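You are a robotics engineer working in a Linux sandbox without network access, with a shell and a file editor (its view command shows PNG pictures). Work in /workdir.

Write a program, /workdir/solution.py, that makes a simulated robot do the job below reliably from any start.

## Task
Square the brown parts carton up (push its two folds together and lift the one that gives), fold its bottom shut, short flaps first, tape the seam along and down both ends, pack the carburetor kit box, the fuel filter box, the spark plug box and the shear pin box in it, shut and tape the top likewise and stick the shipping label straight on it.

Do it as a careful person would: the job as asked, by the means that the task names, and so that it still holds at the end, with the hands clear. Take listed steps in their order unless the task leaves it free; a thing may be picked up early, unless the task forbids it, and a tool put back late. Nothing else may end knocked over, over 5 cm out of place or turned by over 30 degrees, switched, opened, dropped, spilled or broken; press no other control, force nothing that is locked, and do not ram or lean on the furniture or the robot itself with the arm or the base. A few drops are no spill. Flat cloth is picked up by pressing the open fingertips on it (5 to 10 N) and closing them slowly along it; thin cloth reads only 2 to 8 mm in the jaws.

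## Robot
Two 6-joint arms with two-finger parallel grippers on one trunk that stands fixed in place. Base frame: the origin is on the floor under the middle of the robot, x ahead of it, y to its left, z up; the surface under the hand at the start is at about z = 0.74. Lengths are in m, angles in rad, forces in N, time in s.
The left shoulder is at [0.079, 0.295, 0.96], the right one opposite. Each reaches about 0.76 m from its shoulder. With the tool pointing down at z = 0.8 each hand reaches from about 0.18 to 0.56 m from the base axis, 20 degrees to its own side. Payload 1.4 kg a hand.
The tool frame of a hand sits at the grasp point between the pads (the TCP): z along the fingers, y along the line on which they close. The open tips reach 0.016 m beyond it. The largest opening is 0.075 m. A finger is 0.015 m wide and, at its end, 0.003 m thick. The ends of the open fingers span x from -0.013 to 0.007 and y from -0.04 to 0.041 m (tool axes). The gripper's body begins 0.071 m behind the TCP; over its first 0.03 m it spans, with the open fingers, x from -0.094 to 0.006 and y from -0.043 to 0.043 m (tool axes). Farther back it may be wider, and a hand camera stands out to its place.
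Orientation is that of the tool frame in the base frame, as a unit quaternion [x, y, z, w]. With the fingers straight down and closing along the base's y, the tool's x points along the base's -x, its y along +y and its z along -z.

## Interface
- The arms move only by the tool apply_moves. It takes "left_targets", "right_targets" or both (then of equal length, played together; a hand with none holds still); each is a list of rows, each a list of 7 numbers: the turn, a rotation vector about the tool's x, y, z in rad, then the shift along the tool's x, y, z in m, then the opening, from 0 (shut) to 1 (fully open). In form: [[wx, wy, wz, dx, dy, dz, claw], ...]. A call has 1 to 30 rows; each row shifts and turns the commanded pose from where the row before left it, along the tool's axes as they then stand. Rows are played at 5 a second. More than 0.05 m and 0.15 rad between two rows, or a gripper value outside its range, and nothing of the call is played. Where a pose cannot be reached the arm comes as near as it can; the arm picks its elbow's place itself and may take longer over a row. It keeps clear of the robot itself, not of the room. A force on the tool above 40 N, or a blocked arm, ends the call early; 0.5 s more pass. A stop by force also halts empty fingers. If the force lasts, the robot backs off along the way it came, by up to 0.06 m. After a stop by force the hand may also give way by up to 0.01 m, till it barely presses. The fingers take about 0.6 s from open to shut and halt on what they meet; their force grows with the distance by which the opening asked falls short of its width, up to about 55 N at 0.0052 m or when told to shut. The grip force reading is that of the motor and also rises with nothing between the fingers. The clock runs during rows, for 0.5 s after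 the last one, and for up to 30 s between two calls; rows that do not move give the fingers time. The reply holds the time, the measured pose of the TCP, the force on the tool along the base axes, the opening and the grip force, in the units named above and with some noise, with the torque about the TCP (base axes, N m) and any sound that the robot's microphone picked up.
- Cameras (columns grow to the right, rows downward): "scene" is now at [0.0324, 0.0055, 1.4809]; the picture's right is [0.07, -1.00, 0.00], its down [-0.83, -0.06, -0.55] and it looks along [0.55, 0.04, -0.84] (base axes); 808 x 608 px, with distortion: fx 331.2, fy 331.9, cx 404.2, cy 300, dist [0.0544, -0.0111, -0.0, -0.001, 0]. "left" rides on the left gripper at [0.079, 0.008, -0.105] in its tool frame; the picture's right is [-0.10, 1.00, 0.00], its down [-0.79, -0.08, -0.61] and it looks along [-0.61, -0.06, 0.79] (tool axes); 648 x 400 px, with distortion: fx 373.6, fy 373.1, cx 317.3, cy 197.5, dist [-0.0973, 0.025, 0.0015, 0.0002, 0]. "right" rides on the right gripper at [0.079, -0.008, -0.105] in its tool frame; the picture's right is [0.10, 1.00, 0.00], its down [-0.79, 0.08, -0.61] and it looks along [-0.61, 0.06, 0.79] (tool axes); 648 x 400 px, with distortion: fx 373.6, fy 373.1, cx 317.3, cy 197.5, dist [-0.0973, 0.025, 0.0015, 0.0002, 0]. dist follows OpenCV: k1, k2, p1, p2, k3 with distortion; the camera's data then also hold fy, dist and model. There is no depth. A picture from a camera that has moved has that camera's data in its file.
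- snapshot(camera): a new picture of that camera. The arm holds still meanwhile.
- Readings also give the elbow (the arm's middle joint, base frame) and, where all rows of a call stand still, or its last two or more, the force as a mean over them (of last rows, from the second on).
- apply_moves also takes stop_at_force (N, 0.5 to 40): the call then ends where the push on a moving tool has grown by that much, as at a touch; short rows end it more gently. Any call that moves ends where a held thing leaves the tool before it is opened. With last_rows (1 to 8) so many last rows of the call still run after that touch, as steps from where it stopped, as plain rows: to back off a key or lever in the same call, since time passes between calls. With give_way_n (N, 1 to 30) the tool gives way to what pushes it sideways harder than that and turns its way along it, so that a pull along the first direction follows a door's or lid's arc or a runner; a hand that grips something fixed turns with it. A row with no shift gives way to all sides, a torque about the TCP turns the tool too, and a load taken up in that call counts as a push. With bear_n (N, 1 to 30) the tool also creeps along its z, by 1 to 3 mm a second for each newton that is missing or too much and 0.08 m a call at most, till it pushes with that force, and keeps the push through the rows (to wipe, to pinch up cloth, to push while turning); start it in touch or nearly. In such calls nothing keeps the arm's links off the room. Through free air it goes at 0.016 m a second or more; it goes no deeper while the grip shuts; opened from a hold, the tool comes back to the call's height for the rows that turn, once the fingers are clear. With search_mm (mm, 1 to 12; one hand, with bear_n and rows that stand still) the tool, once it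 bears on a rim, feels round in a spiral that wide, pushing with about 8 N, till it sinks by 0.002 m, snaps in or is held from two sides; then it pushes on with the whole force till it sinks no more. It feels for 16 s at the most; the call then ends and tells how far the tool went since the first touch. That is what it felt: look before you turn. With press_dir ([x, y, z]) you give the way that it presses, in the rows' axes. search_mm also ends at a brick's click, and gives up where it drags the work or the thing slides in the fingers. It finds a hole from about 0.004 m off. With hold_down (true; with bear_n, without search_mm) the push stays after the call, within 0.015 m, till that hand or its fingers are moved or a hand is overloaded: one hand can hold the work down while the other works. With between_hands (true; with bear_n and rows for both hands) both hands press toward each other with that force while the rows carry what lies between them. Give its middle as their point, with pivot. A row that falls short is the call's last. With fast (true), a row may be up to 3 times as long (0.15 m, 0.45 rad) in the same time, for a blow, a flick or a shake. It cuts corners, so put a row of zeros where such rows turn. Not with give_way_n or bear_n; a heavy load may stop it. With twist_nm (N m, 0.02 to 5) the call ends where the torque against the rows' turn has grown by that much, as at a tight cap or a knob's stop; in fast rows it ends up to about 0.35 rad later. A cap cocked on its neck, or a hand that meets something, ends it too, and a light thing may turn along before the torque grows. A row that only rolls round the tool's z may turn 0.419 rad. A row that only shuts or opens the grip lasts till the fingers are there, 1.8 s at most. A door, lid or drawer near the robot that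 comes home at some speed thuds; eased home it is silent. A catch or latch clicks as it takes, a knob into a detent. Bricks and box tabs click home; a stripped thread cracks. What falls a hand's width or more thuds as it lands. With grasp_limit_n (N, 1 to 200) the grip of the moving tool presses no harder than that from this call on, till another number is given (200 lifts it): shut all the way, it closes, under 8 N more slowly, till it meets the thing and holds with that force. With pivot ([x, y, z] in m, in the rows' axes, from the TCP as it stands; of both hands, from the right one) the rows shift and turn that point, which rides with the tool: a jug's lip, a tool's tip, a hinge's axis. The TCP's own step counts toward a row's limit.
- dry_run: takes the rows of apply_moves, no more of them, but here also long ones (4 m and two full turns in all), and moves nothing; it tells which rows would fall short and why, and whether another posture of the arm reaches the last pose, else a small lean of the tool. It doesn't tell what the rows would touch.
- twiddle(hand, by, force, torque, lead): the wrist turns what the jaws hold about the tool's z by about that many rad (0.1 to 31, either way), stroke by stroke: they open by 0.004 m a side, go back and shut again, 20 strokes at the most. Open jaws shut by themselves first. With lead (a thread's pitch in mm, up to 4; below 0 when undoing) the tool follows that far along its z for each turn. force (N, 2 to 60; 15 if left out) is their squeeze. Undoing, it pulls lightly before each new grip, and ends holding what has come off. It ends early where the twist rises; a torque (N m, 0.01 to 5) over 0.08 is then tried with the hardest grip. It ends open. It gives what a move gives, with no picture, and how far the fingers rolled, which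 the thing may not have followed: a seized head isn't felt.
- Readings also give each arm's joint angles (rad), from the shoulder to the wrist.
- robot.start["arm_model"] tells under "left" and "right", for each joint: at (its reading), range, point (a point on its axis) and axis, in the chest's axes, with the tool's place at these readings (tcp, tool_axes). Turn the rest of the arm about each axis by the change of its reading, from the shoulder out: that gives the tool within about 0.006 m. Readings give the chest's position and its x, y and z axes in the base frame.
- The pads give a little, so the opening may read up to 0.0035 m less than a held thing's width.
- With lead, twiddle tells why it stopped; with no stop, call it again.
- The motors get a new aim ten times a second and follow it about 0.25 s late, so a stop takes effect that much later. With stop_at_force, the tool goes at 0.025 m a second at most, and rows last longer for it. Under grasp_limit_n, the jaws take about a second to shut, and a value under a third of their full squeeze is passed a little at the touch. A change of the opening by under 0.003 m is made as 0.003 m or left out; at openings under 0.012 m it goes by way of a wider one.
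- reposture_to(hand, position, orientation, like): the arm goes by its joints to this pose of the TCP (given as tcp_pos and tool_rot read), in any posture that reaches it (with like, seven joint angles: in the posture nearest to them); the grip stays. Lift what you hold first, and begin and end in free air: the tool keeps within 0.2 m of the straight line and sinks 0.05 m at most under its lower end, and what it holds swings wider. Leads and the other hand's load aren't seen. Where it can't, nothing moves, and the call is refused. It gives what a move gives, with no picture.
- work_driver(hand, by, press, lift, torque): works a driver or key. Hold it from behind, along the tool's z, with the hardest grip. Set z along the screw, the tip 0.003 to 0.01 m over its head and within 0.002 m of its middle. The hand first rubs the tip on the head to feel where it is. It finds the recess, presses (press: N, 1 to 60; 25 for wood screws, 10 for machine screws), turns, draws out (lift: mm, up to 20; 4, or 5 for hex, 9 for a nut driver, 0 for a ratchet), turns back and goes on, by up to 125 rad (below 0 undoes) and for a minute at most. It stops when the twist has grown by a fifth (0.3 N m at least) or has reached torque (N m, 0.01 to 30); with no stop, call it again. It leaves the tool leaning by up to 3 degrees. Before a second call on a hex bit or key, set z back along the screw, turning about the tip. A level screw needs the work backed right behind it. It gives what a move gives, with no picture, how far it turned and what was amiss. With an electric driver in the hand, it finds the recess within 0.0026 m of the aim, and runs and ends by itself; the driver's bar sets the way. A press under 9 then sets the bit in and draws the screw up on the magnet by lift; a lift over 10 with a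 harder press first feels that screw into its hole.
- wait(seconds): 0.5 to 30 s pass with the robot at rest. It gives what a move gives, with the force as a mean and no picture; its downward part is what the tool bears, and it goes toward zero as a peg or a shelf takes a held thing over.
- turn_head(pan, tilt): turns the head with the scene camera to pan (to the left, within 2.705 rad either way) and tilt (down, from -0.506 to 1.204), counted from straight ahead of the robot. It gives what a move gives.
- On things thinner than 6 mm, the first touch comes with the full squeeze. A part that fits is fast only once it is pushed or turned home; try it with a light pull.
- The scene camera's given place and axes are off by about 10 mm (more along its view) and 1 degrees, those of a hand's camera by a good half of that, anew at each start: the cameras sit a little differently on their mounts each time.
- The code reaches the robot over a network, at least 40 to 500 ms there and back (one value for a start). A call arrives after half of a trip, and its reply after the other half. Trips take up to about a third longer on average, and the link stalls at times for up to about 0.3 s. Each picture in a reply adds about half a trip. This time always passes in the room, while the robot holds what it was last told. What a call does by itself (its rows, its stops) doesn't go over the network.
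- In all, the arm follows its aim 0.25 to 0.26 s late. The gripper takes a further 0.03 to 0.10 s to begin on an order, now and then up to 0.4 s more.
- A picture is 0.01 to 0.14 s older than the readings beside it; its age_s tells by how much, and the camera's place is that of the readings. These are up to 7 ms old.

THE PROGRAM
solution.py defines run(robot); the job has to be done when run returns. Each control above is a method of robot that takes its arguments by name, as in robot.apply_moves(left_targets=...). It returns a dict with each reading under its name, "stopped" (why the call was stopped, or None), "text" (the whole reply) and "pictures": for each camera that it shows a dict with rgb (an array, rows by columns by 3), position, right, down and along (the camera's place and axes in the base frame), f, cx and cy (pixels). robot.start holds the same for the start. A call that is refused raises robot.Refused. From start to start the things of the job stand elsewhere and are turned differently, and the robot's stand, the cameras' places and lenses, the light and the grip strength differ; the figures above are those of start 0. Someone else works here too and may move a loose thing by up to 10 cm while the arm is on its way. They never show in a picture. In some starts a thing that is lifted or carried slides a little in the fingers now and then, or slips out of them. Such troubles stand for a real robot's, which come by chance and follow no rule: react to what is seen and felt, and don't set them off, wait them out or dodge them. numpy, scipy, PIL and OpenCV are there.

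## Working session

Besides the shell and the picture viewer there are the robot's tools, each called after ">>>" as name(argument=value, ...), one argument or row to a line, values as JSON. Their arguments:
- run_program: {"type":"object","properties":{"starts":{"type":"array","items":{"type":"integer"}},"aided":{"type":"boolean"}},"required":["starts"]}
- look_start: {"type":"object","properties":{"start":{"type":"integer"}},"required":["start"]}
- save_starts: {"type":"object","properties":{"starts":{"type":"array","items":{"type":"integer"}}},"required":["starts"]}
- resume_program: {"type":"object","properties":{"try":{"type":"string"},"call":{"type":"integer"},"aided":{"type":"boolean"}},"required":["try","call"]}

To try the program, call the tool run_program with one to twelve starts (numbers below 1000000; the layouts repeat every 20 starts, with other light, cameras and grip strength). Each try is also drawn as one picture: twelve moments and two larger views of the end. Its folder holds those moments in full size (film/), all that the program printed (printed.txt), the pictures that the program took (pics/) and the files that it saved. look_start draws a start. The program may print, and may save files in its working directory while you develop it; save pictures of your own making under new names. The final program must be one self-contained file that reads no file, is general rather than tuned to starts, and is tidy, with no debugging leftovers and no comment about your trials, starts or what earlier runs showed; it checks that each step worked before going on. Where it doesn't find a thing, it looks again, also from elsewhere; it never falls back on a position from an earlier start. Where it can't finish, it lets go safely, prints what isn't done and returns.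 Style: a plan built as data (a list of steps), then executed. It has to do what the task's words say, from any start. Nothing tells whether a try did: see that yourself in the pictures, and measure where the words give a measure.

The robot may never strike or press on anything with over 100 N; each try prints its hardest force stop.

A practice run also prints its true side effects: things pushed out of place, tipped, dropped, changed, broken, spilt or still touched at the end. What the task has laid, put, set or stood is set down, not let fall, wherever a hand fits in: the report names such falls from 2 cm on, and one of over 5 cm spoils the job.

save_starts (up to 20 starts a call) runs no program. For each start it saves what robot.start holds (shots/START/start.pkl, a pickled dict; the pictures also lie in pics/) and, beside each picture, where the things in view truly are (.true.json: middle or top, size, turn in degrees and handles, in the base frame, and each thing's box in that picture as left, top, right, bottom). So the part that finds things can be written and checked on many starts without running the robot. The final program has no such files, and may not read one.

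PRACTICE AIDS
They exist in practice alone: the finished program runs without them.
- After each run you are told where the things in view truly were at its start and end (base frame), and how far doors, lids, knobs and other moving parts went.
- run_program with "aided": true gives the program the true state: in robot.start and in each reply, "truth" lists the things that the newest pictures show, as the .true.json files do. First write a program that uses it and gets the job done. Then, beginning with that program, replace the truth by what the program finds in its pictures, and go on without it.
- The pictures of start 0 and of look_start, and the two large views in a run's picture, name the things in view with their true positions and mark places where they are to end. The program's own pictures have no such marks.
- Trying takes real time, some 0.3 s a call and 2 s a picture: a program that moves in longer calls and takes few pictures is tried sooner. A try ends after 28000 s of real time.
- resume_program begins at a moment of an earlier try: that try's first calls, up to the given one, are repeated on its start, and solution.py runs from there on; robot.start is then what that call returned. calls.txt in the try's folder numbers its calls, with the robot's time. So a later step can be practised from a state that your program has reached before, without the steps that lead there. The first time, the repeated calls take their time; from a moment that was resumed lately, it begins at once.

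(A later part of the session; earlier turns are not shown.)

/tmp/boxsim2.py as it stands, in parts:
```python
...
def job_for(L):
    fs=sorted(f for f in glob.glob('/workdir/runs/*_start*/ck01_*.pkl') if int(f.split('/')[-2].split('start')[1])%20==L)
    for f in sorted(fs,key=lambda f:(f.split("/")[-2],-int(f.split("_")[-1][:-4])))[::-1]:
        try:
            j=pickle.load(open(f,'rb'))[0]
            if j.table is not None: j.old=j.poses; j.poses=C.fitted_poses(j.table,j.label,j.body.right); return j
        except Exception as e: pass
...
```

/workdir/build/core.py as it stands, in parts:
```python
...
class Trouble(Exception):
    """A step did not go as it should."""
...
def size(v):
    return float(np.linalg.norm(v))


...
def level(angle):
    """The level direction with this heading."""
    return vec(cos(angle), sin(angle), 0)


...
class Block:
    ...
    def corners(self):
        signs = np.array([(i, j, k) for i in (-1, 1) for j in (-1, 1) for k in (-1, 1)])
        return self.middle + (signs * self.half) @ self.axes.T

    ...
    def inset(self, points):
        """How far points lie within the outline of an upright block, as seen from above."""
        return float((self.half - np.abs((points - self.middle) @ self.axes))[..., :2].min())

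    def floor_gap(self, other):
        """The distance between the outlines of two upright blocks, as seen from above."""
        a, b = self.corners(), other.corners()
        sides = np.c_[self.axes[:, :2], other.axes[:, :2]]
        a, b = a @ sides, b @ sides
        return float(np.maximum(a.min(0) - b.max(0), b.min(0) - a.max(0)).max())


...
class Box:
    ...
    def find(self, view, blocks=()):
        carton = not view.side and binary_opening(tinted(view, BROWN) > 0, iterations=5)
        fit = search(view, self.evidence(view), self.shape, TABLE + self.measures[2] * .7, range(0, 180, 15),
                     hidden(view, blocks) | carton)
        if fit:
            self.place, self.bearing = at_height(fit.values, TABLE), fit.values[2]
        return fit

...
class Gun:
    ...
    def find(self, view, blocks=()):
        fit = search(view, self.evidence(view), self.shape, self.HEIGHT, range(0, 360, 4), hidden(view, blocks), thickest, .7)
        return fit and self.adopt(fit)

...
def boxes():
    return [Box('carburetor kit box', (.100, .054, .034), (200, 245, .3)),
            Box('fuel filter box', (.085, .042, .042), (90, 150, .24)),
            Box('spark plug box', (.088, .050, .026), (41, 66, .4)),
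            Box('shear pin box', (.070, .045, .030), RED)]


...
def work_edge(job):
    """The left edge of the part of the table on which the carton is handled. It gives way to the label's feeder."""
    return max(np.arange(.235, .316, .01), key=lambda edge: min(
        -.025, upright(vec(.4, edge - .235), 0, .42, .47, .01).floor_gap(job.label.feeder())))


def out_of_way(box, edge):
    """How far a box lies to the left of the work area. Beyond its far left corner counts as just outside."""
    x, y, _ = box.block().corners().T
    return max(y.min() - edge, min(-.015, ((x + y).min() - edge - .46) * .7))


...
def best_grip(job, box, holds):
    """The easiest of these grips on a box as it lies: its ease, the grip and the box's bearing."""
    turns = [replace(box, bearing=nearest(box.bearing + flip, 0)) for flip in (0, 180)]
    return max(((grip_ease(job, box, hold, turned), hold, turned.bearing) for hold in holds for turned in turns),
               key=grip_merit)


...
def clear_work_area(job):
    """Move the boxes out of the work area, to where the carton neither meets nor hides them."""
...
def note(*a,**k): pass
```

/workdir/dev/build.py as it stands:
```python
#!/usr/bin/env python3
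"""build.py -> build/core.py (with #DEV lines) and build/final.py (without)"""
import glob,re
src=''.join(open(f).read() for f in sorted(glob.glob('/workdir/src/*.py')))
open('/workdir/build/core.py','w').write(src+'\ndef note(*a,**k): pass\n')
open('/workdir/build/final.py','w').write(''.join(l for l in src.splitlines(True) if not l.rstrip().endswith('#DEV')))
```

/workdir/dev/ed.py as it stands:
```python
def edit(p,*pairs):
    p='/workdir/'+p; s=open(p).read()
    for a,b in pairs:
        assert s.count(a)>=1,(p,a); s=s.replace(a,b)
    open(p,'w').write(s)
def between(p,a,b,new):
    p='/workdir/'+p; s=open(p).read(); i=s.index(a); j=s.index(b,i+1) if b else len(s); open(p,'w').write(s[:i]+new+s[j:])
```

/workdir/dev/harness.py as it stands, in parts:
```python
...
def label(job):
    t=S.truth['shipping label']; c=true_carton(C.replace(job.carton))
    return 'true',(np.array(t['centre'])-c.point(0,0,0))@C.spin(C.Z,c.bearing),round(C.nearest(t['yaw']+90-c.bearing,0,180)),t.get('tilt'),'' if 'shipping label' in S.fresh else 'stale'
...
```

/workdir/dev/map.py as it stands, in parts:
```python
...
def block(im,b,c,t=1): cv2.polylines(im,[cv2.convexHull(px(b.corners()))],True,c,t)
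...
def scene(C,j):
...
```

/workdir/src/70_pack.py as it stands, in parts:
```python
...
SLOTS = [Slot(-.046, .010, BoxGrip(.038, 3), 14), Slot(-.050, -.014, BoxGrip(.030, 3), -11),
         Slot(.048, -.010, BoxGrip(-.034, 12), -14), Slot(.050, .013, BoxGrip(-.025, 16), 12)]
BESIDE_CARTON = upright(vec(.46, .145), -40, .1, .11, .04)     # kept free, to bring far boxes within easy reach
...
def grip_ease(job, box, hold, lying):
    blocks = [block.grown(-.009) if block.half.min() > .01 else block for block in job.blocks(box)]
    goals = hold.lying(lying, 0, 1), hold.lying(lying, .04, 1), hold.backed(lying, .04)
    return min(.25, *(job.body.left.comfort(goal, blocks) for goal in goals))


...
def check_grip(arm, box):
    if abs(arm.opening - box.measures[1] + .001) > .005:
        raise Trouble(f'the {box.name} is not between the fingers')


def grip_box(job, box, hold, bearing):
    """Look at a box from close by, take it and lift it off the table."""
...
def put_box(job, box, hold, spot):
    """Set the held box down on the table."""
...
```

```bash
cd /workdir; cat src/70_pack.py; cat dev/boxsim.py
```

```text
# ---------------------------------------------------------------------------------------------
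# The boxes
# ---------------------------------------------------------------------------------------------

@dataclass
class BoxGrip:
    """A grip across a box: the fingertips' distance from its middle, the hand's tilt and its depth."""
    along: float
    tilt: float
    depth: float = .013

    def tip(self, box):
        return vec(self.along, 0, box.measures[2] / 2 - self.depth)

    def goal(self, box, middle, axes, grip=0):
        return Goal(middle + axes @ self.tip(box), axes @ tool(0, self.tilt), grip)

    def lying(self, box, rise=0., grip=0):
        return self.goal(box, box.block().middle + Z * rise, spin(Z, box.bearing), grip)

    def backed(self, box, distance):
        """The open hand on its way in along its own axis, which keeps the box in its camera's view."""
        goal = self.lying(box, 0, 1)
        return goal.shifted(-goal.turn[:, 2] * distance)

    def load(self, box):
        length, width, height = box.measures
        balls = np.concatenate([ball_row(vec(height - length, side, 0) / 2, vec(length - height, side, 0) / 2,
                                         height / 2, 4) for side in (height - width, width - height)])
        return Load(np.c_[(balls[:, :3] - self.tip(box)) @ tool(0, self.tilt) + TIP, balls[:, 3]])


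@dataclass
class Slot:
    """A box's place on the carton's floor: its middle along the seam, and its inner side across."""
    along: float
    across: float
    hold: BoxGrip
    lean: float


# The hand only fits into the middle of the carton, so it holds each box by an end, and leans.
SLOTS = [Slot(-.046, .010, BoxGrip(.038, 3), 14), Slot(-.050, -.014, BoxGrip(.030, 3), -11),
         Slot(.048, -.010, BoxGrip(-.034, 12), -14), Slot(.050, .013, BoxGrip(-.025, 16), 12)]


BESIDE_CARTON = upright(vec(.46, .145), -40, .1, .11, .04)     # kept free, to bring far boxes within easy reach
ANY_GRIPS = [[BoxGrip(along, tilt, .018) for along in (0, -.025, .025)] for tilt in (0, 10, 20, 30, 40, 45, 50)]


def work_edge(job):
    """The left edge of the part of the table on which the carton is handled. It gives way to the label's feeder."""
    return max(np.arange(.235, .316, .01), key=lambda edge: min(
        -.025, upright(vec(.4, edge - .235), 0, .42, .47, .01).floor_gap(job.label.feeder())))


def out_of_way(box, edge):
    """How far a box lies to the left of the work area. Beyond its far left corner counts as just outside."""
    x, y, _ = box.block().corners().T
    return max(y.min() - edge, min(-.015, ((x + y).min() - edge - .46) * .7))


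def grip_ease(job, box, hold, lying):
    blocks = [block.grown(-.009) if block.half.min() > .01 else block for block in job.blocks(box)]
    goals = hold.lying(lying, 0, 1), hold.lying(lying, .04, 1), hold.backed(lying, .04)
    return min(.25, *(job.body.left.comfort(goal, blocks) for goal in goals))


def grip_merit(choice):
    ease, hold, bearing = choice
    return ease - .001 * hold.tilt - abs(hold.along) - 1e-4 * abs(bearing)


def best_grip(job, box, holds):
    """The easiest of these grips on a box as it lies: its ease, the grip and the box's bearing."""
    turns = [replace(box, bearing=nearest(box.bearing + flip, 0)) for flip in (0, 180)]
    return max(((grip_ease(job, box, hold, turned), hold, turned.bearing) for hold in holds for turned in turns),
               key=grip_merit)


def see_box(body, box, find, trust):
    """Correct a box's place by the left hand's camera, which is less sure along the box than across it."""
    body.wait(.5)
    seen, lengthwise = replace(box), level(box.bearing)
    fit = find(seen, body.look(body.left))
    shift, turn = seen.place - box.place, nearest(seen.bearing - box.bearing, 0, 180)
    note('box', shift, float(turn), fit and (round(fit.cover * 100), round(fit.seen * 100)), DEV.box_error(seen))  #DEV
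    if not fit or size(shift) > .027 or abs(turn) > 15:
        raise Trouble(f'the {box.name} is not where it was')
    box.place = box.place + shift - lengthwise * (shift @ lengthwise) * (1 - trust)
    box.bearing += turn * trust


def check_grip(arm, box):
    if abs(arm.opening - box.measures[1] + .001) > .005:
        raise Trouble(f'the {box.name} is not between the fingers')


def grip_box(job, box, hold, bearing):
    """Look at a box from close by, take it and lift it off the table."""
    body, left = job.body, job.body.left
    box.bearing = bearing
    trust = np.interp(hold.tilt, (15, 45), (1, .2))     # the more the hand tilts, the more level its camera looks
    views = [replace(hold, along=along).backed(box, .075) for along in (-.015, 0, hold.along)]
    job.travel(left, max(views, key=lambda goal: min(.2, left.comfort(goal))))
    see_box(body, box, Box.find, trust)
    body.go(left, left.ease(hold.backed(box, .055)), hold.backed(box, .035), step=.015)
    see_box(body, box, Box.refine, trust / 2)
    trim = body.creep(left, *[hold.backed(box, distance) for distance in (.032, .024, .014, .006, 0)])
    body.set_grip(left, 0, grasp_limit_n=15)
    check_grip(left, box)
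    left.load, left.put_back = hold.load(box), partial(put_box, job, box, hold, replace(box))
    body.go(left, hold.lying(box, .015).shifted(trim), left.ease(hold.lying(box, .05)), step=.012)


def put_box(job, box, hold, spot):
    """Set the held box down on the table."""
    body, left = job.body, job.body.left
    job.travel(left, hold.lying(spot, .05), box)
    trim = body.creep(left, *[hold.lying(spot, rise) for rise in (.025, .012, .004, -.003)])
    body.release(left, 1)
    box.place, box.bearing = spot.place, spot.bearing
    body.go(left, hold.lying(box, .03, 1).shifted(trim), left.ease(hold.lying(box, .08, 1)), step=.015)
    job.park(left)


def free_spots(job, box):
    """Spots for a box, with the room round them: out of the work area or, once the carton stands, in view beside it."""
    blocks, edge = job.blocks(box), work_edge(job)
    for x, y, bearing in product(np.arange(.3, .7, .025), np.arange(.075, .52, .025), (-45, -20, 0, 30)):
        spot = replace(box, place=vec(x, y, TABLE), bearing=bearing)
        if job.carton:
            room = .025 + job.carton.block().gap(ball_row(spot.place, job.view.place, 0, 40))
        else:
            room = min(.045 + out_of_way(spot, edge), .03 + spot.block().floor_gap(BESIDE_CARTON))
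        room = min(room, *(spot.block().floor_gap(block) for block in blocks))
        if room > .02 and job.table.inset(spot.block().corners()) > .015:
            yield spot, room


def plan_move(job, box):
    """The grip, the box's bearing and a free spot, if there is one; at best, it is easy to pack from there."""
    packing, plans = SLOTS[job.boxes.index(box)].hold, []
    spots = [(spot, 4 * room, grip_ease(job, box, packing, spot)) for spot, room in free_spots(job, box)]
    for pick, hold, bearing in sorted((best_grip(job, box, holds) for holds in ANY_GRIPS), key=grip_merit, reverse=True):
        for spot, room, packable in spots:
            ease = min(room, grip_ease(job, box, hold, spot))
            second_best = packable / 5 if job.carton else (spot.place[:2].sum() - 1) / 2
            merit = 3 * min(pick, ease, .1) + max(min(ease, packable), second_best) - .1 * size(spot.place - box.place)
            if min(pick, ease) > -.02:
                plans.append((merit, hold, bearing, spot))
        if any(merit > .42 for merit, *_ in plans):
            break
    return max(plans, key=lambda plan: plan[0], default=[None] * 4)[1:]


def move_box(job, box, worthwhile=lambda spot: True):
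    """Move a box to a better spot; tells whether there is one."""
    hold, bearing, spot = plan_move(job, box)
    note('move', box.name, spot and (hold.along, hold.tilt, spot.place, spot.bearing))  #DEV
    if spot is None or not worthwhile(spot):
        return False
    grip_box(job, box, hold, bearing)
    check_grip(job.body.left, box)
    put_box(job, box, hold, spot)
    job.find(box)
    return True


def clear_work_area(job):
    """Move the boxes out of the work area, to where the carton neither meets nor hides them."""
    edge = work_edge(job)
    for box in sorted(job.boxes, key=lambda box: -box.place[1]):
        job.find(box)
        was = out_of_way(box, edge)
        if was < 0 and not move_box(job, box, lambda spot: out_of_way(spot, edge) > was + .005) and was < -.035:
            raise Trouble(f'there is no room for the {box.name}')


def spread_near_flap(job):
    """Bend the near flap outward, out of the way of the hand's camera. The right hand holds the far one."""
    body, carton = job.body, keep_in_place(job)
    left, right = body.arms
    fold = Fold(left, carton.point(-.107, 0, -.008), -carton.along, {0: (carton.bearing, 20, 0)}, 1, .048)
    pinch = Goal(carton.point(.107, 0, .035), tool(carton.bearing + 90, 35), .8)
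    job.travel(left, fold.beside(-.035, .11, 0))
    job.travel(right, pinch.shifted(Z * .08))
    body.move({left: [fold.beside(-.035, .045, 0)], right: [pinch]}, step=.015)
    body.set_grip(right, 0, grasp_limit_n=200)
    right.put_back = partial(body.release, right, pinch.grip)
    if not .0012 < right.opening < .009:
        raise Trouble('the far flap is not between the fingers')
    body.go(left, fold.goal(-5, 2 * fold.inward), step=.012)
    turn_flaps(body, [fold], 60, right.here(push=-3 * Z))
    body.wait(4)
    body.look()  #DEV
    body.move({left: [fold.goal(30), fold.beside(0, .06, 0), fold.beside(0, .11, 0)], right: [right.here()]}, step=.02)
    right.put_back()
    body.go(right, pinch.shifted(Z * .08), step=.02)
    job.park()
    if job.see_carton([-35, 0, 0, 0]).flaps[0] > -25:
        raise Trouble('the near flap does not stay out of the way')


def seen_packed(job, box):
    """Whether the head's last picture shows the box through the carton's mouth."""
    mouth = upright(job.carton.place, job.carton.bearing, Carton.LENGTH, Carton.WIDTH, 0, TABLE + Carton.HEIGHT)
    box.packed = (covered(job.view, [mouth]) & (box.evidence(job.view) > 0)).sum() > 200
    return box.packed


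def pack(job, number):
    """Set a box down in its slot in the carton."""
    body, left, box, slot = job.body, job.body.left, job.boxes[number], SLOTS[number]
    carton = keep_in_place(job)
    if seen_packed(job, box):
        return
    job.find(box)
    for wanted in (.14, .1, .05):
        if best_grip(job, box, [slot.hold])[0] < wanted:
            move_box(job, box)
    _, hold, bearing = best_grip(job, box, [slot.hold])
    grip_box(job, box, hold, bearing)
    _, width, height = box.measures
    side = math.copysign(1, slot.across)

    def held(rise, grip=0):
        free = np.clip((rise - .045) / .05, 0, 1)
        axes = spin(Z, carton.bearing) @ spin(X, slot.lean * (1 - free))
        edge = carton.point(slot.along * (1 - .2 * free), slot.across * (1 - free) - side * width / 2 * free, 0)
        middle = at_height(edge, TABLE + 2 * Carton.BOARD + rise) + axes @ vec(0, side * width, height) / 2
        return left.ease(hold.goal(box, middle, axes, grip), .1)

    job.travel(left, held(.24), box)
    check_grip(left, box)
    body.go(left, *[held(rise) for rise in (.19, .16, .13, .1)], step=.02)
    trim = body.creep(left, *[held(rise) for rise in (.075, .055, .04, .025, .01, -.002)])
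    body.look(left)  #DEV
    note('down', left.point() - held(0).place, DEV.box_in_hand(left, box))  #DEV
    loose = (width + .008) / WIDEST
    body.release(left, loose)
    box.packed = True
    body.go(left, held(.02, loose).shifted(trim), *[held(rise, loose) for rise in (.045, .07, .1, .13)], step=.015)
    body.look(left)  #DEV
    body.go(left, *[held(rise, loose) for rise in (.16, .19, .23)])
    job.park(left)
    job.see_carton()
    note('packed', DEV.packed(job))  #DEV
    if not seen_packed(job, box):
        raise Trouble(f'the {box.name} is not in the carton')


"""offline box logistics: boxsim.py layouts trials"""
import sys,glob,pickle,time,copy; sys.path[:0]=['/workdir/dev']
import harness as H, numpy as np
C=H.C; C.note=lambda *a:None
def job_for(L):
    fs=sorted(f for f in glob.glob('/workdir/runs/*_start*/ck01_*.pkl') if int(f.split('/')[-2].split('start')[1])%20==L)
    for f in sorted(fs,key=lambda f:(f.split("/")[-2],-int(f.split("_")[-1][:-4])))[::-1]:
        try:
            j=pickle.load(open(f,'rb'))[0]
            if j.table is not None: j.old=j.poses; j.poses=C.fitted_poses(j.table,j.label,j.body.right); return j
        except Exception as e: pass
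if __name__=='__main__':
  for L in eval(sys.argv[1]):
    j0=job_for(L)
    if j0 is None: print(L,'none'); continue
    for t in range(int(sys.argv[2])):
        j=copy.deepcopy(j0); rng=np.random.default_rng(t); out=[]; t0=time.time()
        if t:
            for _ in range(50):
                b=j.boxes[rng.integers(4)]; s=C.replace(b,place=b.place+C.level(rng.uniform(0,360))*rng.uniform(.05,.1))
                if j.table.inset(s.block().corners())>0 and min(s.block().floor_gap(x) for x in j.blocks(b))>.01: b.place=s.place; break
        j.find=lambda *a:None; j.view=C.Goal(C.vec(.03,0,1.48),None)
        def grip(job,box,hold,bearing):
            box.bearing=bearing; out.append(f'{box.name[:2]}:t{hold.tilt}e{C.grip_ease(job,box,hold,box)*100:.0f}')
        def put(job,box,hold,spot):
            out[-1]+=f'>{spot.place[0]*100:.0f},{spot.place[1]*100:.0f}'; box.place,box.bearing=spot.place,spot.bearing
        C.grip_box,C.put_box,C.check_grip=grip,put,lambda *a:None
        try:
            C.clear_work_area(j); out.append('|'); j.carton=C.Carton(*j.poses['working'],np.array([-35.,0,0,0]),2)
            for b,s in zip(j.boxes,C.SLOTS):
                for wanted in (.14,.1,.05):
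                    if C.best_grip(j,b,[s.hold])[0]<wanted: C.move_box(j,b)
                out.append(f'P{C.best_grip(j,b,[s.hold])[0]*100:.0f}'); b.packed=True
        except C.Trouble as e: out.append('FAIL '+str(e))
        print(L,t,*out,f'{time.time()-t0:.0f}s',flush=True)
```

```bash
cd /workdir; cp -r src keep/src_109; python3 dev/build.py; cp build/final.py keep/final_109.py; cat src/60_job.py; cat src/90_plan.py; python3 dev/boxsim.py "[6]" 1
```

```text
# ---------------------------------------------------------------------------------------------
# The scene
# ---------------------------------------------------------------------------------------------

PARK = {side: Goal(vec(.26, side * .5, 1.03), tool(side * 30, 25), 1) for side in (1, -1)}
SURVEY = [(.24, -.26, .92, 80, 65, 95), (.48, -.28, .97, 50, 15, -50), (.41, -.12, .94, 10, 60, -110),
          (.38, -.36, .94, 10, 70, -20), (.37, -.17, .92, 10, 70, 15), (.28, .10, .91, 15, 70, 55),
          (.42, -.04, .95, -35, 70, -60), (.49, -.01, 1.04, 85, 60, 85)]
LOOKOUTS = [(0, 1.), (-.5, 1.15), (.5, 1.15), (-.9, 1.15), (.9, 1.15)]      # the head's pan and tilt
UNSEEN = [upright(vec(.55, 0), 0, .6, 1.4, .09), upright(vec(.75, 0), 0, .3, 1.4, .4)]
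POSES = {'working': (vec(.41, -.04, TABLE), -26), 'turning': (vec(.42, 0, TABLE), 0), 'labelling': (vec(.44, .04, TABLE), 10)}


class Job:
    """What is known about the things on the table."""

    def __init__(self, body):
        self.body = body
        self.flat, self.carton = FlatCarton(), None
        self.gun, self.label, self.boxes = Gun(), Label(), boxes()
        self.gun_home = self.gun_sighted = None     # the gun's own place, as the hand and as the head saw it
        self.gun_spot = self.label_grip = self.leaflet = self.table = self.view = None
        self.poses = POSES          # the carton's places and bearings
        self.clutter = False        # the brown pixels of the leaflet, as the head sees it
        self.flaps_begun = False    # after a failed attempt, the short flaps are creased one by one
        self.doubted = NOTHING      # where a thing seemed to have been moved; found there again, it was not

    def blocks(self, *without):
        """Blocks that fill the things which a hand must keep clear of."""
        things = [self.carton or self.flat, self.gun, *(box for box in self.boxes if not box.packed)]
        blocks = [thing.block() for thing in things if thing.place is not None and thing not in without]
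        if self.label.place is not None and self.label not in without:
            blocks += [self.label.feeder(), self.label.block()]
        return blocks + [self.leaflet or UNSEEN[1]]

    def travel(self, arm, goal, *without):
        self.body.travel(arm, goal, self.blocks(*without))

    def park(self, *arms):
        for arm in arms or self.body.arms:
            if size(arm.point() - PARK[arm.side].place) > .02:
                holds_label = arm is self.body.right and self.label_grip
                self.travel(arm, replace(PARK[arm.side], grip=0 if holds_label else 1))
            self.body.reset_aim(arm)

    def find(self, *things):
        """Find things with the head's camera; if need be, to the sides and past a stretched arm."""
        body, missing = self.body, list(things)
        for attempt, (pan, tilt) in enumerate(LOOKOUTS):
            if attempt:
                body.call('turn_head', pan=pan, tilt=tilt)
            if abs(pan) > .5:
                arm = body.left if pan > 0 else body.right
                self.travel(arm, Goal(vec(.57, 0, 1.14), tool(-arm.side * 30, 85)))
            view = self.view = body.look()
            if abs(pan) > .5:
                self.park(arm)
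            for thing in list(missing):
                fit = thing.find(view, [self.gun.block()] if thing in self.boxes and self.gun.place is not None else [])
                note('find', thing.name, fit and (thing.place, float(thing.bearing), round(fit.quality * 100), round(fit.seen * 100)))  #DEV
                if fit:
                    missing.remove(thing)
            if not missing:
                break
        if attempt:
            body.call('turn_head', pan=0, tilt=1.)
        if missing:
            raise Trouble(f'the {missing[0].name} is not to be seen')

    def confirm(self, thing):
        """Look past the waiting hands whether a thing that was just found still shows where it did."""
        views = self.view, self.body.look()
        near = covered(views[1], [thing.block().grown(.06)]) & ~hidden(views[0]) & ~hidden(views[1])
        before, now = map(thing.evidence, views)
        changed = sum((near & (a > .5) & ~binary_dilation(b > -.5, iterations=3)).sum()
                      for a, b in ((before, now), (now, before)))
        note('confirm', thing.name, int(changed))  #DEV
        if changed > 350 and size(thing.place - self.doubted) > .005:
            self.doubted = thing.place
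            raise Trouble(f'the {thing.name} has been moved')

    def see_carton(self, flaps=None, blocks=()):
        """Find the standing carton, whose flaps should be at these angles and which the blocks partly hide."""
        carton = self.carton
        if flaps is not None:
            carton.flaps = np.array(flaps, float)
        self.view = self.body.look()
        fit = carton.find(self.view, blocks if self.body.right.load else [self.gun.block(), *blocks], self.clutter)
        note('carton', carton.place[:2], float(carton.bearing), float(carton.shear), carton.flaps, round(fit.quality * 100), DEV.carton_error(carton))  #DEV
        if fit.quality < .85:
            raise Trouble('the carton does not stand as it should')
        return carton


def fitted_poses(table, label, right):
    """The carton's poses, moved sideways till it is well on the table and the gun and hand clear the label's feeder."""
    def shifted(name, room, turn=0):
        place, bearing = POSES[name]
        poses = [(place + Y * shift, bearing + turn * shift) for shift in np.arange(-.04, .061, .01)]
        return max(poses, key=lambda pose: min(.03, room(*pose)) - .05 * size(pose[0] - place)
                   + min(.03, table.inset(upright(*pose, .25, .16, 0).corners())))

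    def gun_room(place, bearing):
        zones = upright(place, bearing, .24, .17, .1), upright(place + level(bearing) * .13, bearing, .1, .07, .1)
        return min(zone.floor_gap(label.feeder()) for zone in zones)

    def hand_room(height, pitch, place, bearing):
        hand = arm_balls(right.side, palm(right, at_height(place, height), bearing, pitch).joints(right.side), WIDEST)
        return min(label.feeder().gap(hand), label.block().gap(hand)) - .005

    return {'working': shifted('working', gun_room, 80), 'turning': shifted('turning', partial(hand_room, .8, -17)),
            'labelling': shifted('labelling', partial(hand_room, .82, 16))}


def survey(job):
    """Look round with all cameras, calibrate them and the arms, and find everything."""
    body, views = job.body, []
    for arm in body.arms:
        body.travel(arm, PARK[arm.side], UNSEEN)
    for pan, tilt in ((.4, .9), (-.4, .9), (0, .7), (0, 1.)):
        body.call('turn_head', pan=pan, tilt=tilt)
        views.append(body.look())
    for arm in body.arms:
        for x, y, z, bearing, tilt, roll in SURVEY:
            flip = -arm.side
            body.travel(arm, Goal(vec(x, flip * y, z), tool(flip * bearing, tilt, flip * roll)), UNSEEN)
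            body.wait(.5)
            views.append(body.look(arm))
        body.travel(arm, PARK[arm.side], UNSEEN)
    calibration = Calibration(views)
    body.calibrate(calibration.result())
    job.leaflet = find_leaflet(calibration.points[calibration.sure_marks()])
    job.find(job.gun, job.flat, job.label, *job.boxes)
    view, flat = body.look(), job.flat.block()
    brown = (tinted(view, BROWN) > 0) & ~hidden(view, [flat.grown(.015)])
    job.table = find_table(view, [block.grown(.01) for block in job.blocks()[:-1]])
    note('table', job.table.middle - job.table.axes[:, 0] * .375, heading(job.table.axes[:, 0]))  #DEV
    job.poses = fitted_poses(job.table, job.label, body.right)
    job.clutter = binary_dilation(brown & hidden(view, [job.leaflet or UNSEEN[1]]))


# ---------------------------------------------------------------------------------------------
# The plan
# ---------------------------------------------------------------------------------------------

@dataclass
class Step:
    """After trouble in a step, the job is taken up again `back` steps earlier."""
    what: str
    do: callable
    arguments: tuple = ()
    back: int = 0


def shutting(end, *bends):
    return [Step(f'fold the short {end} flaps', fold_short_flaps, (bends,)),
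            Step(f'fold the long {end} flaps', fold_long_flaps, back=1)]


def taping(end):
    return [Step(f'turn the tape gun round for the {end}', turn_gun),
            Step(f'take the tape gun for the {end}', take_gun, back=1),
            Step(f'tape the {end}', tape, back=2),
            Step('lay the tape gun down', put_gun),
            Step(f'check the {end} tape', check_tape, back=4)]


PLAN = [
    Step('look round', survey),
    Step('move the boxes out of the way', clear_work_area),
    Step('raise a flap of the flat carton', raise_flap),
    Step('take the carton by that flap', pinch_flap, back=1),
    Step('square the carton', unfold, back=2),
    Step('stand it bottom up', stand_up, back=3),
    *shutting('bottom', 140, 140),
    *taping('bottom'),
    Step('bring the carton to the middle', shift_carton, ('turning',)),
    Step('tip it on its end', quarter_turn, (1,)),
    Step('tip it upright', quarter_turn, (2,)),
    Step('bring it back for packing', shift_carton, ('working',)),
    Step('spread the near top flap', spread_near_flap),
    *[Step(f'pack the {box.name}', pack, (number,)) for number, box in enumerate(boxes())],
    *shutting('top', 128, 138),
    *taping('top'),
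    Step('put the tape gun back', return_gun),
    Step('turn the carton for the label', shift_carton, ('labelling',)),
    Step('take the label', take_label),
    Step('lay the label on the carton', lay_label, back=1),
    Step('press the label on', press_label),
]
ATTEMPTS = 4


def withdraw(job, arm):
    """Stop pushing and lift a hand off the work."""
    if arm.load and arm.opening < .01:
        arm.load = arm.put_back = None
    here = arm.here()
    lifted = [arm.ease(here.shifted(Z * rise), .1) for rise in (.03, .08)]
    job.body.go(arm, here, *[goal for goal in lifted if leeway(goal.joints(arm.side)) > 0], step=.02)
    job.body.reset_aim(arm)


def set_aside(job, arm):
    if arm.put_back:
        arm.put_back()
    job.park(arm)


def let_go(job):
    """Set down what the hands hold and take them out of the way; tells whether that worked."""
    for _ in range(ATTEMPTS):
        troubles = []
        for action in (withdraw, set_aside):
            for arm in sorted(job.body.arms, key=lambda arm: bool(arm.put_back)):
                try:
                    action(job, arm)
                except Trouble as trouble:
                    troubles.append(trouble)
                    print(f'While letting go: {trouble}.')
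        if not troubles:
            return True
    return False


def carry_out(job, number, troubles):
    """Do a step; returns the number of the next one, or None if the job cannot go on."""
    step = PLAN[number]
    try:
        step.do(job, *step.arguments)
        return number + 1
    except Trouble as trouble:
        print(f'Trying to {step.what}: {trouble}.')
        DEV.trouble(trouble)  #DEV
    troubles[number] += 1
    if let_go(job) and troubles[number] < ATTEMPTS:
        return number - step.back
    if job.label_grip:
        job.body.right.put_back = partial(return_label, job)
        let_go(job)
    print('Not done:', '; '.join(step.what for step in PLAN[number:]) + '.')
    return None


def run(robot):
    job, troubles, number = Job(Body(robot)), Counter(), 0
    while number is not None and number < len(PLAN):
        number = carry_out(job, number, troubles)
    if number is not None:
        print('The carton is packed, taped and labelled.')
6 0 sh:t0e25>55,28 fu:t30e25>65,23 FAIL there is no room for the spark plug box 4s
```

```bash
cd /workdir; dev/py <<'EOF'
import harness as H, boxsim, numpy as np
C=H.C
j=boxsim.job_for(6)
print(j.poses, C.work_edge(j))
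for b in j.boxes: print(b.name,b.place,b.bearing,b.measures, C.out_of_way(b,C.work_edge(j)))
print(j.flat.place,j.flat.bearing,j.gun.place,j.label.place,j.leaflet)
import M
M.scene(C,j)
EOF
ls dev; sed -n 1,60p dev/M.py 2>/dev/null
```

```text
{'working': (array([ 0.41, -0.04,  0.74]), np.float64(-26.0)), 'turning': (array([ 0.42, -0.03,  0.74]), np.float64(0.0)), 'labelling': (array([0.44, 0.  , 0.74]), np.float64(10.0))} 0.235
carburetor kit box [0.622 0.137 0.74 ] 6.143006468660719 (0.1, 0.054, 0.034) -0.015
fuel filter box [0.509 0.063 0.74 ] 26.63159739162201 (0.085, 0.042, 0.042) -0.13226508288488178
spark plug box [0.344 0.062 0.74 ] 45.56841042054462 (0.088, 0.05, 0.026) -0.22217914332409727
shear pin box [0.516 0.217 0.74 ] 43.32070288963063 (0.07, 0.045, 0.03) -0.015
[ 0.269 -0.24   0.74 ] -13.483608486885643 [-0.026 -0.531  0.769] [ 0.215 -0.478  0.815] Block(middle=array([ 0.645, -0.365,  0.873]), axes=array([[ 0.596,  0.743,  0.304],
       [-0.662,  0.669, -0.337],
       [-0.454,  0.   ,  0.891]]), half=array([0.004, 0.23 , 0.155]))
__pycache__
ba.py
ba2.py
ba3.py
ba4.py
boxsim.py
build.py
calposes.pkl
crop.py
d.py
dry.py
ed.py
evalcal.py
evalcarton.py
fake.py
geo.py
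gv.py
handposes.pkl
harness.py
jump.py
kin0.py
last
lat.py
lay.py
lf.py
lg
lib.py
longs.py
map.py
mont.py
near.py
opt.py
ortho.py
probe.py
py
rips.py
see
sf.py
shear.py
st
stages.py
stub.py
survey_opt.py
top.py
tops.py
track.py
views.py
x_label.py
zoom.pyTraceback (most recent call last):
  File "<stdin>", line 7, in <module>
ModuleNotFoundError: No module named 'M'
```

```bash
cd /workdir; cat dev/map.py; dev/py <<'EOF'
import harness as H, boxsim, numpy as np
import map as M
C=H.C
j=boxsim.job_for(6)
print(M.scene(C,j))
EOF
```

```text
import sys; sys.path[:0]=['/workdir/dev']
import numpy as np, cv2
S=620
def px(p): p=np.atleast_2d(p); return np.c_[(.55-p[:,1])*S,(.95-p[:,0])*S].round().astype(np.int32)
def new():
    im=np.full((int(1.2*S),int(1.45*S),3),255,np.uint8)
    for x in np.arange(-.2,.95,.1): cv2.line(im,*map(tuple,px([[x,.55],[x,-.9]]).tolist()),(225,225,225)); cv2.putText(im,f'{x:.1f}',(2,int(px([x,0])[0,1])),0,.35,(0,0,0))
    for y in np.arange(-.8,.55,.1): cv2.line(im,*map(tuple,px([[.95,y],[-.25,y]]).tolist()),(225,225,225)); cv2.putText(im,f'{y:.1f}',(int(px([0,y])[0,0]),12),0,.35,(0,0,0))
    return im
def block(im,b,c,t=1): cv2.polylines(im,[cv2.convexHull(px(b.corners()))],True,c,t)
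def dot(im,p,c,r=2): cv2.circle(im,tuple(px(p)[0].tolist()),r,c,-1)
def scene(C,j):
    im=new(); block(im,j.table,(0,0,0)); block(im,C.BASE_PLATE,(90,90,90),2)
    for b,c in zip(j.boxes,((255,0,0),(0,160,0),(0,200,220),(0,0,255))): block(im,b.block(),c,2)
    block(im,j.flat.block(),(40,90,150),2); block(im,j.gun.block(),(0,120,255),2); dot(im,j.gun.place,(0,0,255),5); block(im,j.label.feeder(),(60,60,60),2); block(im,j.label.block(),(200,0,200))
    if j.leaflet: block(im,j.leaflet,(150,150,0))
    for s in (1,-1): dot(im,[.06,s*.3],(0,0,0),6)
    for p,b in j.poses.values(): block(im,C.upright(p,b,.217,.157,.1),(170,170,170))
    return im
[[[255 255 255]
  [255 255 255]
  [255 255 255]
  ...
  [255 255 255]
  [255 255 255]
  [255 255 255]]

 [[255 255 255]
  [255 255 255]
  [255 255 255]
  ...
  [255 255 255]
  [255 255 255]
  [255 255 255]]

 [[255 255 255]
  [255 255 255]
  [255 255 255]
  ...
  [255 255 255]
  [255 255 255]
  [255 255 255]]

 ...

 [[255 255 255]
  [255 255 255]
  [255 255 255]
  ...
  [255 255 255]
  [255 255 255]
  [255 255 255]]

 [[255 255 255]
  [255 255 255]
  [255 255 255]
  ...
  [255 255 255]
  [255 255 255]
  [255 255 255]]

 [[255 255 255]
  [255 255 255]
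  [255 255 255]
  ...
  [255 255 255]
  [255 255 255]
  [255 255 255]]]
```

```bash
cd /workdir; dev/py <<'EOF'
import harness as H, boxsim, numpy as np, cv2
import map as M
C=H.C; C.note=lambda *a:None
j=boxsim.job_for(6)
a=M.scene(C,j)
j.find=lambda *a:None
def grip(job,box,hold,bearing): box.bearing=bearing
def put(job,box,hold,spot): box.place,box.bearing=spot.place,spot.bearing
C.grip_box,C.put_box,C.check_grip=grip,put,lambda *a:None
try: C.clear_work_area(j)
except C.Trouble as e: print(e)
b=M.scene(C,j); M.block(b,C.BESIDE_CARTON,(255,150,150))
cv2.imwrite('pics/a.png',np.hstack([a[:,:720],b[:,:720]]))
EOF
```

```text
there is no room for the spark plug box
```

View /workdir/pics/a.png

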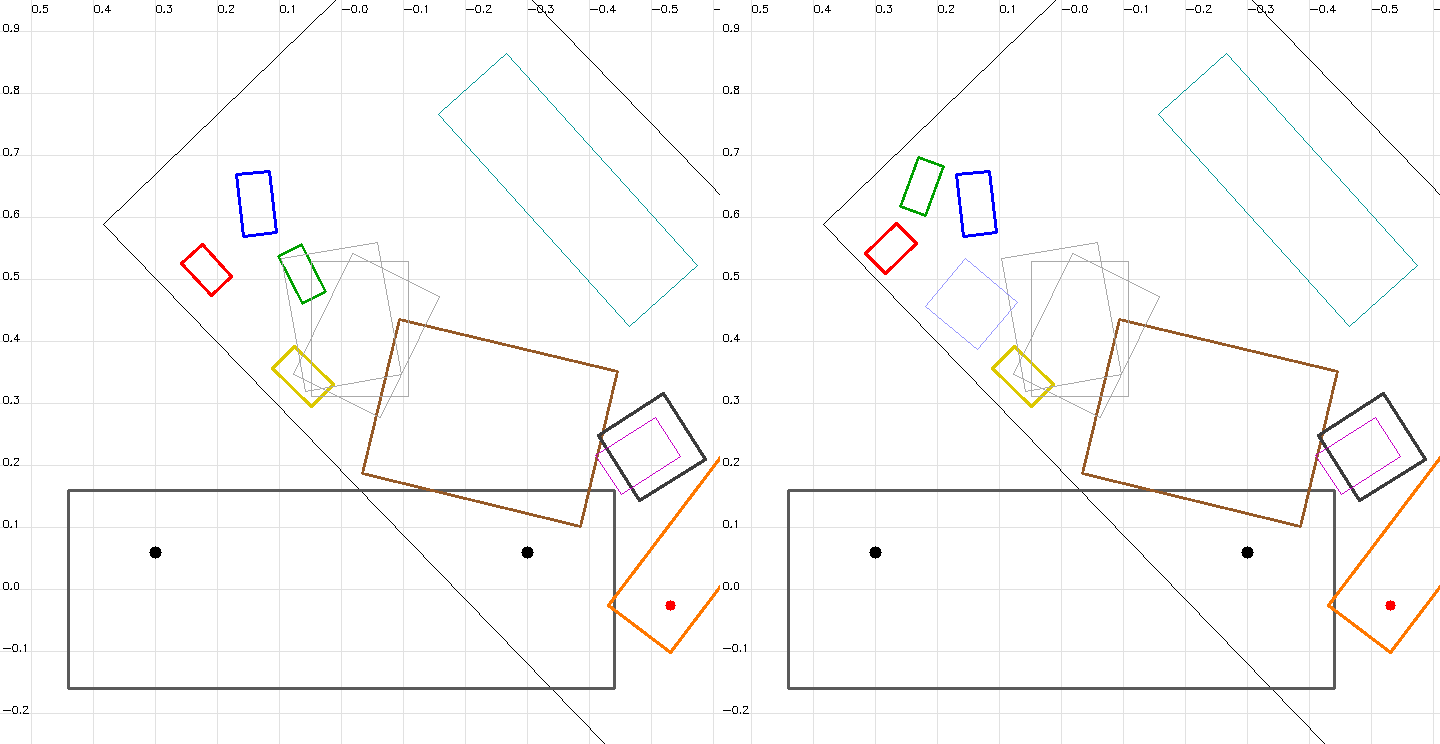

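```bash
cd /workdir; dev/py <<'EOF'
from ed import *
edit('src/70_pack.py',
('''def free_spots(job, box):
    """Spots for a box, with the room round them: out of the work area or, once the carton stands, in view beside it."""
    blocks, edge = job.blocks(box), work_edge(job)
    for x, y, bearing in product(np.arange(.3, .7, .025), np.arange(.075, .52, .025), (-45, -20, 0, 30)):
''','''def free_spots(job, box, step, inroad):
    """Spots for a box, with the room round them: out of the work area or, once the carton stands, in view beside it."""
    blocks, edge = job.blocks(box), work_edge(job)
    for x, y, bearing in product(np.arange(.3, .7, step), np.arange(.05, .52, step), (-45, -20, 0, 30)):
'''),
('''.03 + spot.block().floor_gap(BESIDE_CARTON))''','''.03 + inroad + spot.block().floor_gap(BESIDE_CARTON))'''),
('''def plan_move(job, box):
''','''def plan_move(job, box, step, inroad):
'''),
('in free_spots(job, box)]','in free_spots(job, box, step, inroad)]'),
('''    hold, bearing, spot = plan_move(job, box)
''','''    for search in SEARCHES:
        hold, bearing, spot = plan_move(job, box, *search)
        if spot:
            break
'''),
('''ANY_GRIPS = ''','''SEARCHES = [(.025, 0), (.0125, .025), (.0125, .06)]     # the step between spots, and how far they may reach into that
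ANY_GRIPS = '''))
EOF
python3 dev/build.py; python3 dev/boxsim.py "[6]" 6 & python3 dev/boxsim.py "[7]" 6; wait
```

```text
7 0 ca:t10e25>35,30 sp:t0e25>38,43 fu:t50e16>53,43 | P25 P23 P25 P25 7s
6 0 sh:t0e25>55,28 fu:t30e25>65,23 sp:t50e5>68,5 | ca:t30e25>48,18 P25 fu:t30e25>50,18 P25 sp:t40e25>58,13 P25 P25 9s
6 1 sh:t0e25>55,28 sp:t30e25>65,23 fu:t45e25>68,5 | ca:t40e25>48,18 P25 fu:t45e25>50,18 P25 sp:t30e25>58,13 P25 P25 9s
6 2 sh:t0e25>55,28 fu:t30e25>65,23 sp:t50e5>68,5 | ca:t30e25>48,18 P25 fu:t30e25>50,18 P25 sp:t40e25>58,13 P25 P25 9s
6 3 sh:t0e25>55,28 fu:t30e25>65,23 sp:t50e5>68,5 | ca:t30e25>48,18 P25 fu:t30e25>50,18 P25 sp:t40e25>58,13 P25 P25 9s
6 4 sh:t20e25>58,28 fu:t40e25>68,23 sp:t50e5>68,5 | ca:t30e25>48,18 P25 fu:t40e25>50,18 P25 sp:t40e25>58,13 P25 P25 9s
6 5 sh:t0e25>55,28 fu:t30e25>65,23 sp:t50e9>68,5 | ca:t30e25>48,18 P25 fu:t30e25>50,18 P25 sp:t40e25>58,13 P25 P25 9s
7 1 ca:t10e25>35,30 sp:t0e25>38,43 FAIL there is no room for the fuel filter box 79s
7 2 ca:t10e25>35,33 sp:t0e25>53,28 fu:t50e16>35,45 | P25 P25 P25 P25 8s
7 3 ca:t10e25>38,30 sp:t0e25>38,43 fu:t50e16>53,28 | P25 P21 P25 P25 8s
7 4 ca:t10e25>43,30 sp:t0e25>35,43 fu:t50e16>50,45 | P25 P25 P25 P25 7s
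7 5 ca:t10e25>35,30 sp:t0e25>40,43 fu:t50e16>53,40 | P25 P25 P25 P25 13s
```

```bash
cd /workdir; dev/py <<'EOF'
import harness as H, boxsim, numpy as np, copy
C=H.C; C.note=lambda *a:None
j=boxsim.job_for(7)
for b in j.boxes: print(b.name,b.place,round(b.bearing))
rng=np.random.default_rng(1)
for _ in range(50):
    b=j.boxes[rng.integers(4)]; s=C.replace(b,place=b.place+C.level(rng.uniform(0,360))*rng.uniform(.05,.1))
    if j.table.inset(s.block().corners())>0 and min(s.block().floor_gap(x) for x in j.blocks(b))>.01: b.place=s.place; break
print(b.name,b.place)
for holds in C.ANY_GRIPS: print(C.best_grip(j,b,holds))
EOF
grep -l "moved\|not where" runs/1*/log.txt | head -30; grep -h "^Trying to" runs/10[5-9]*/printed.txt | sort | uniq -c | sort -rn
```

```text
carburetor kit box [0.534 0.146 0.74 ] 12
fuel filter box [ 0.655 -0.044  0.74 ] 3
spark plug box [0.379 0.133 0.74 ] 21
shear pin box [0.513 0.287 0.74 ] 15
fuel filter box [ 0.71  -0.062  0.74 ]
(-1.4707417996527037, BoxGrip(along=0.025, tilt=0, depth=0.018), np.float64(-176.72169303981798))
(-1.8388931869725977, BoxGrip(along=-0.025, tilt=10, depth=0.018), np.float64(3.2783069601820216))
(-1.4478362853687547, BoxGrip(along=-0.025, tilt=20, depth=0.018), np.float64(3.2783069601820216))
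(-1.0812139427591114, BoxGrip(along=-0.025, tilt=30, depth=0.018), np.float64(3.2783069601820216))
(-0.7472004548684086, BoxGrip(along=-0.025, tilt=40, depth=0.018), np.float64(3.2783069601820216))
(-0.5949862819829281, BoxGrip(along=-0.025, tilt=45, depth=0.018), np.float64(3.2783069601820216))
(-0.45410433019028046, BoxGrip(along=-0.025, tilt=50, depth=0.018), np.float64(3.2783069601820216))
runs/100_start27/log.txt
runs/100_start31/log.txt
runs/100_start33/log.txt
runs/100_start36/log.txt
runs/105_start40/log.txt
runs/105_start44/log.txt
runs/105_start45/log.txt
runs/105_start47/log.txt
runs/105_start48/log.txt
runs/105_start49/log.txt
runs/105_start53/log.txt
runs/106_start68/log.txt
runs/109_start73/log.txt
runs/109_start77/log.txt
```

```bash
cd /workdir; dev/py <<'EOF'
from ed import *
between('src/70_pack.py','def plan_move(','def clear_work_area(','''def plan_move(job, box, picks, spots):
    """The best of these grips with the box's bearing, and of these spots; at best, it is easy to pack from there."""
    packing, plans = SLOTS[job.boxes.index(box)].hold, []
    spots = [(spot, 4 * room, grip_ease(job, box, packing, spot)) for spot, room in spots]
    for pick, hold, bearing in sorted(picks, key=grip_merit, reverse=True):
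        for spot, room, packable in spots:
            ease = min(room, grip_ease(job, box, hold, spot))
            second_best = packable / 5 if job.carton else (spot.place[:2].sum() - 1) / 2
            merit = 3 * min(pick, ease, .1) + max(min(ease, packable), second_best) - .1 * size(spot.place - box.place)
            if ease > LEAST_EASE:
                plans.append((merit, hold, bearing, spot))
        if any(merit > .42 for merit, *_ in plans):
            break
    return max(plans, key=lambda plan: plan[0])[1:] if plans else None


def move_box(job, box, worthwhile=lambda spot: True):
    """Move a box to a better spot; tells whether there is one."""
    picks = [pick for pick in (best_grip(job, box, holds) for holds in ANY_GRIPS) if pick[0] > LEAST_EASE]
    if not picks:
        raise Trouble(f'the {box.name} is out of reach')
    plans = (plan_move(job, box, picks, free_spots(job, box, *search)) for search in SEARCHES)
    hold, bearing, spot = next(filter(None, plans), (None, None, None))
    note('move', box.name, spot and (hold.along, hold.tilt, spot.place, spot.bearing))  #DEV
    if spot is None or not worthwhile(spot):
        return False
    grip_box(job, box, hold, bearing)
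    check_grip(job.body.left, box)
    put_box(job, box, hold, spot)
    job.find(box)
    return True


''')
edit('src/70_pack.py',('''ANY_GRIPS = ''','''LEAST_EASE = -.02
ANY_GRIPS = '''))
EOF
python3 dev/build.py; sed -n '/^BESIDE/,/^def out_of/p' src/70_pack.py; python3 dev/boxsim.py "[6,7,0,1,2,3,4,5,8,9]" 2 & python3 dev/boxsim.py "range(10,20)" 2; wait
```

```text
BESIDE_CARTON = upright(vec(.46, .145), -40, .1, .11, .04)     # kept free, to bring far boxes within easy reach
SEARCHES = [(.025, 0), (.0125, .025), (.0125, .06)]     # the step between spots, and how far they may reach into that
LEAST_EASE = -.02
ANY_GRIPS = [[BoxGrip(along, tilt, .018) for along in (0, -.025, .025)] for tilt in (0, 10, 20, 30, 40, 45, 50)]


def work_edge(job):
    """The left edge of the part of the table on which the carton is handled. It gives way to the label's feeder."""
    return max(np.arange(.235, .316, .01), key=lambda edge: min(
        -.025, upright(vec(.4, edge - .235), 0, .42, .47, .01).floor_gap(job.label.feeder())))


def out_of_way(box, edge):
10 0 sh:t0e25>30,40 sp:t0e25>53,28 ca:t10e25>53,43 | P21 P25 P25 P25 6s
6 0 sh:t0e25>55,28 fu:t30e25>65,23 sp:t50e5>68,5 | ca:t30e25>48,18 P25 fu:t30e25>50,18 P25 sp:t40e25>58,13 P25 P25 7s
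10 1 sh:t0e25>32,33 sp:t0e25>35,45 ca:t10e25>50,45 | P21 P25 P25 P25 6s
6 1 sh:t0e25>55,28 sp:t30e25>65,23 fu:t45e25>68,5 | ca:t40e25>48,18 P25 fu:t45e25>50,18 P25 sp:t30e25>58,13 P25 P25 8s
11 0 ca:t0e25>50,40 fu:t0e24>35,48 sh:t0e24>45,28 | P25 P25 P25 P25 6s
7 0 ca:t10e25>35,30 sp:t0e25>38,43 fu:t50e16>53,43 | P25 P23 P25 P25 8s
11 1 ca:t0e25>50,40 fu:t0e25>35,48 sh:t0e24>45,28 | P25 P25 P25 P25 6s
7 1 ca:t10e25>35,30 sp:t0e25>38,43 FAIL the fuel filter box is out of reach 6s
12 0 ca:t0e25>50,45 sh:t0e25>30,48 | P25 P25 sp:t0e17>30,30 P25 P25 11s
0 0 ca:t0e25>50,33 fu:t0e25>43,48 sp:t0e18>35,28 | P25 P25 P25 P25 7s
0 1 ca:t0e25>30,45 fu:t0e25>53,35 sp:t0e18>45,50 | P25 P25 P25 P25 8s
12 1 ca:t0e25>43,45 sh:t0e25>32,28 | P25 P25 sp:t0e17>30,43 P25 P23 10s
13 0 fu:t0e25>48,48 | P25 P25 P25 P25 2s
1 0 sp:t20e25>58,48 | ca:t20e25>50,20 P25 P25 P25 P25 6s
13 1 fu:t0e25>48,48 | P25 P25 P25 P25 2s
1 1 sp:t40e25>58,48 | ca:t20e25>50,20 P25 P25 P25 P25 5s
14 0 ca:t0e25>40,33 sp:t0e21>38,45 fu:t0e24>50,50 | P25 P25 P25 sh:t0e24>30,40 P25 12s
2 0 fu:t10e25>50,28 sh:t10e25>58,38 sp:t0e25>30,43 | P25 P25 P25 P25 9s
2 1 fu:t20e25>50,28 sh:t10e25>58,38 sp:t0e25>30,43 | P25 P25 P25 P25 9s
14 1 ca:t0e25>40,33 sp:t0e21>38,45 fu:t0e25>50,50 | P25 P25 P25 sh:t0e24>30,40 P25 12s
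15 0 sh:t0e25>38,30 fu:t40e25>32,43 | P25 P25 P25 P25 5s
15 1 sp:t20e25>60,30 sh:t0e25>38,30 fu:t40e25>32,43 | P25 P25 P25 P25 7s
3 0 ca:t0e25>43,35 sp:t0e15>43,48 fu:t0e25>53,25 | P25 P22 P25 sh:t0e25>30,45 P25 14s
16 0 fu:t0e25>50,50 sp:t20e2>60,40 | P25 P25 P25 sh:t0e25>30,40 P25 13s
3 1 ca:t0e25>43,35 sp:t0e15>43,48 fu:t10e25>53,25 | P25 P22 P25 sh:t0e25>30,45 P25 14s
4 0 | P25 P25 P25 P25 0s
4 1 | P25 P25 P25 P25 0s
5 0 fu:t0e25>48,45 sp:t0e25>30,50 | P25 P25 P25 sh:t0e25>32,38 P25 11s
16 1 fu:t0e25>50,50 sp:t20e2>60,40 | P25 P25 P25 sh:t0e25>30,40 P25 14s
17 0 fu:t0e25>40,33 sh:t0e25>38,50 | P25 P25 sp:t0e25>30,40 P25 P25 7s
5 1 fu:t0e25>48,45 sp:t0e25>30,50 | P25 P25 P25 sh:t0e25>32,38 P25 11s
17 1 fu:t0e25>40,33 sh:t0e25>38,50 | P25 P25 sp:t0e25>30,40 P25 P25 6s
8 0 | P25 P25 sp:t0e25>32,25 P25 P14 5s
8 1 fu:t10e25>45,50 | P25 P25 sp:t0e25>32,25 P25 P14 7s
18 0 | P25 fu:t20e25>53,30 P25 sp:t0e25>35,28 P25 sh:t0e25>32,40 P25 17s
9 0 ca:t0e25>45,30 sp:t0e25>38,45 fu:t0e25>53,40 | P25 P25 P25 P25 8s
9 1 ca:t0e25>45,30 sp:t0e25>38,45 fu:t0e25>53,40 | P25 P25 P25 P25 8s
18 1 | P25 fu:t30e25>53,30 P25 sp:t0e25>35,28 P25 sh:t0e25>32,40 P25 17s
19 0 sp:t0e25>45,43 fu:t20e25>38,28 | ca:t0e25>50,18 P25 P25 P25 P25 8s
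19 1 sp:t0e25>45,43 fu:t30e25>38,28 | ca:t0e25>50,18 P25 P25 P25 P25 8s
```

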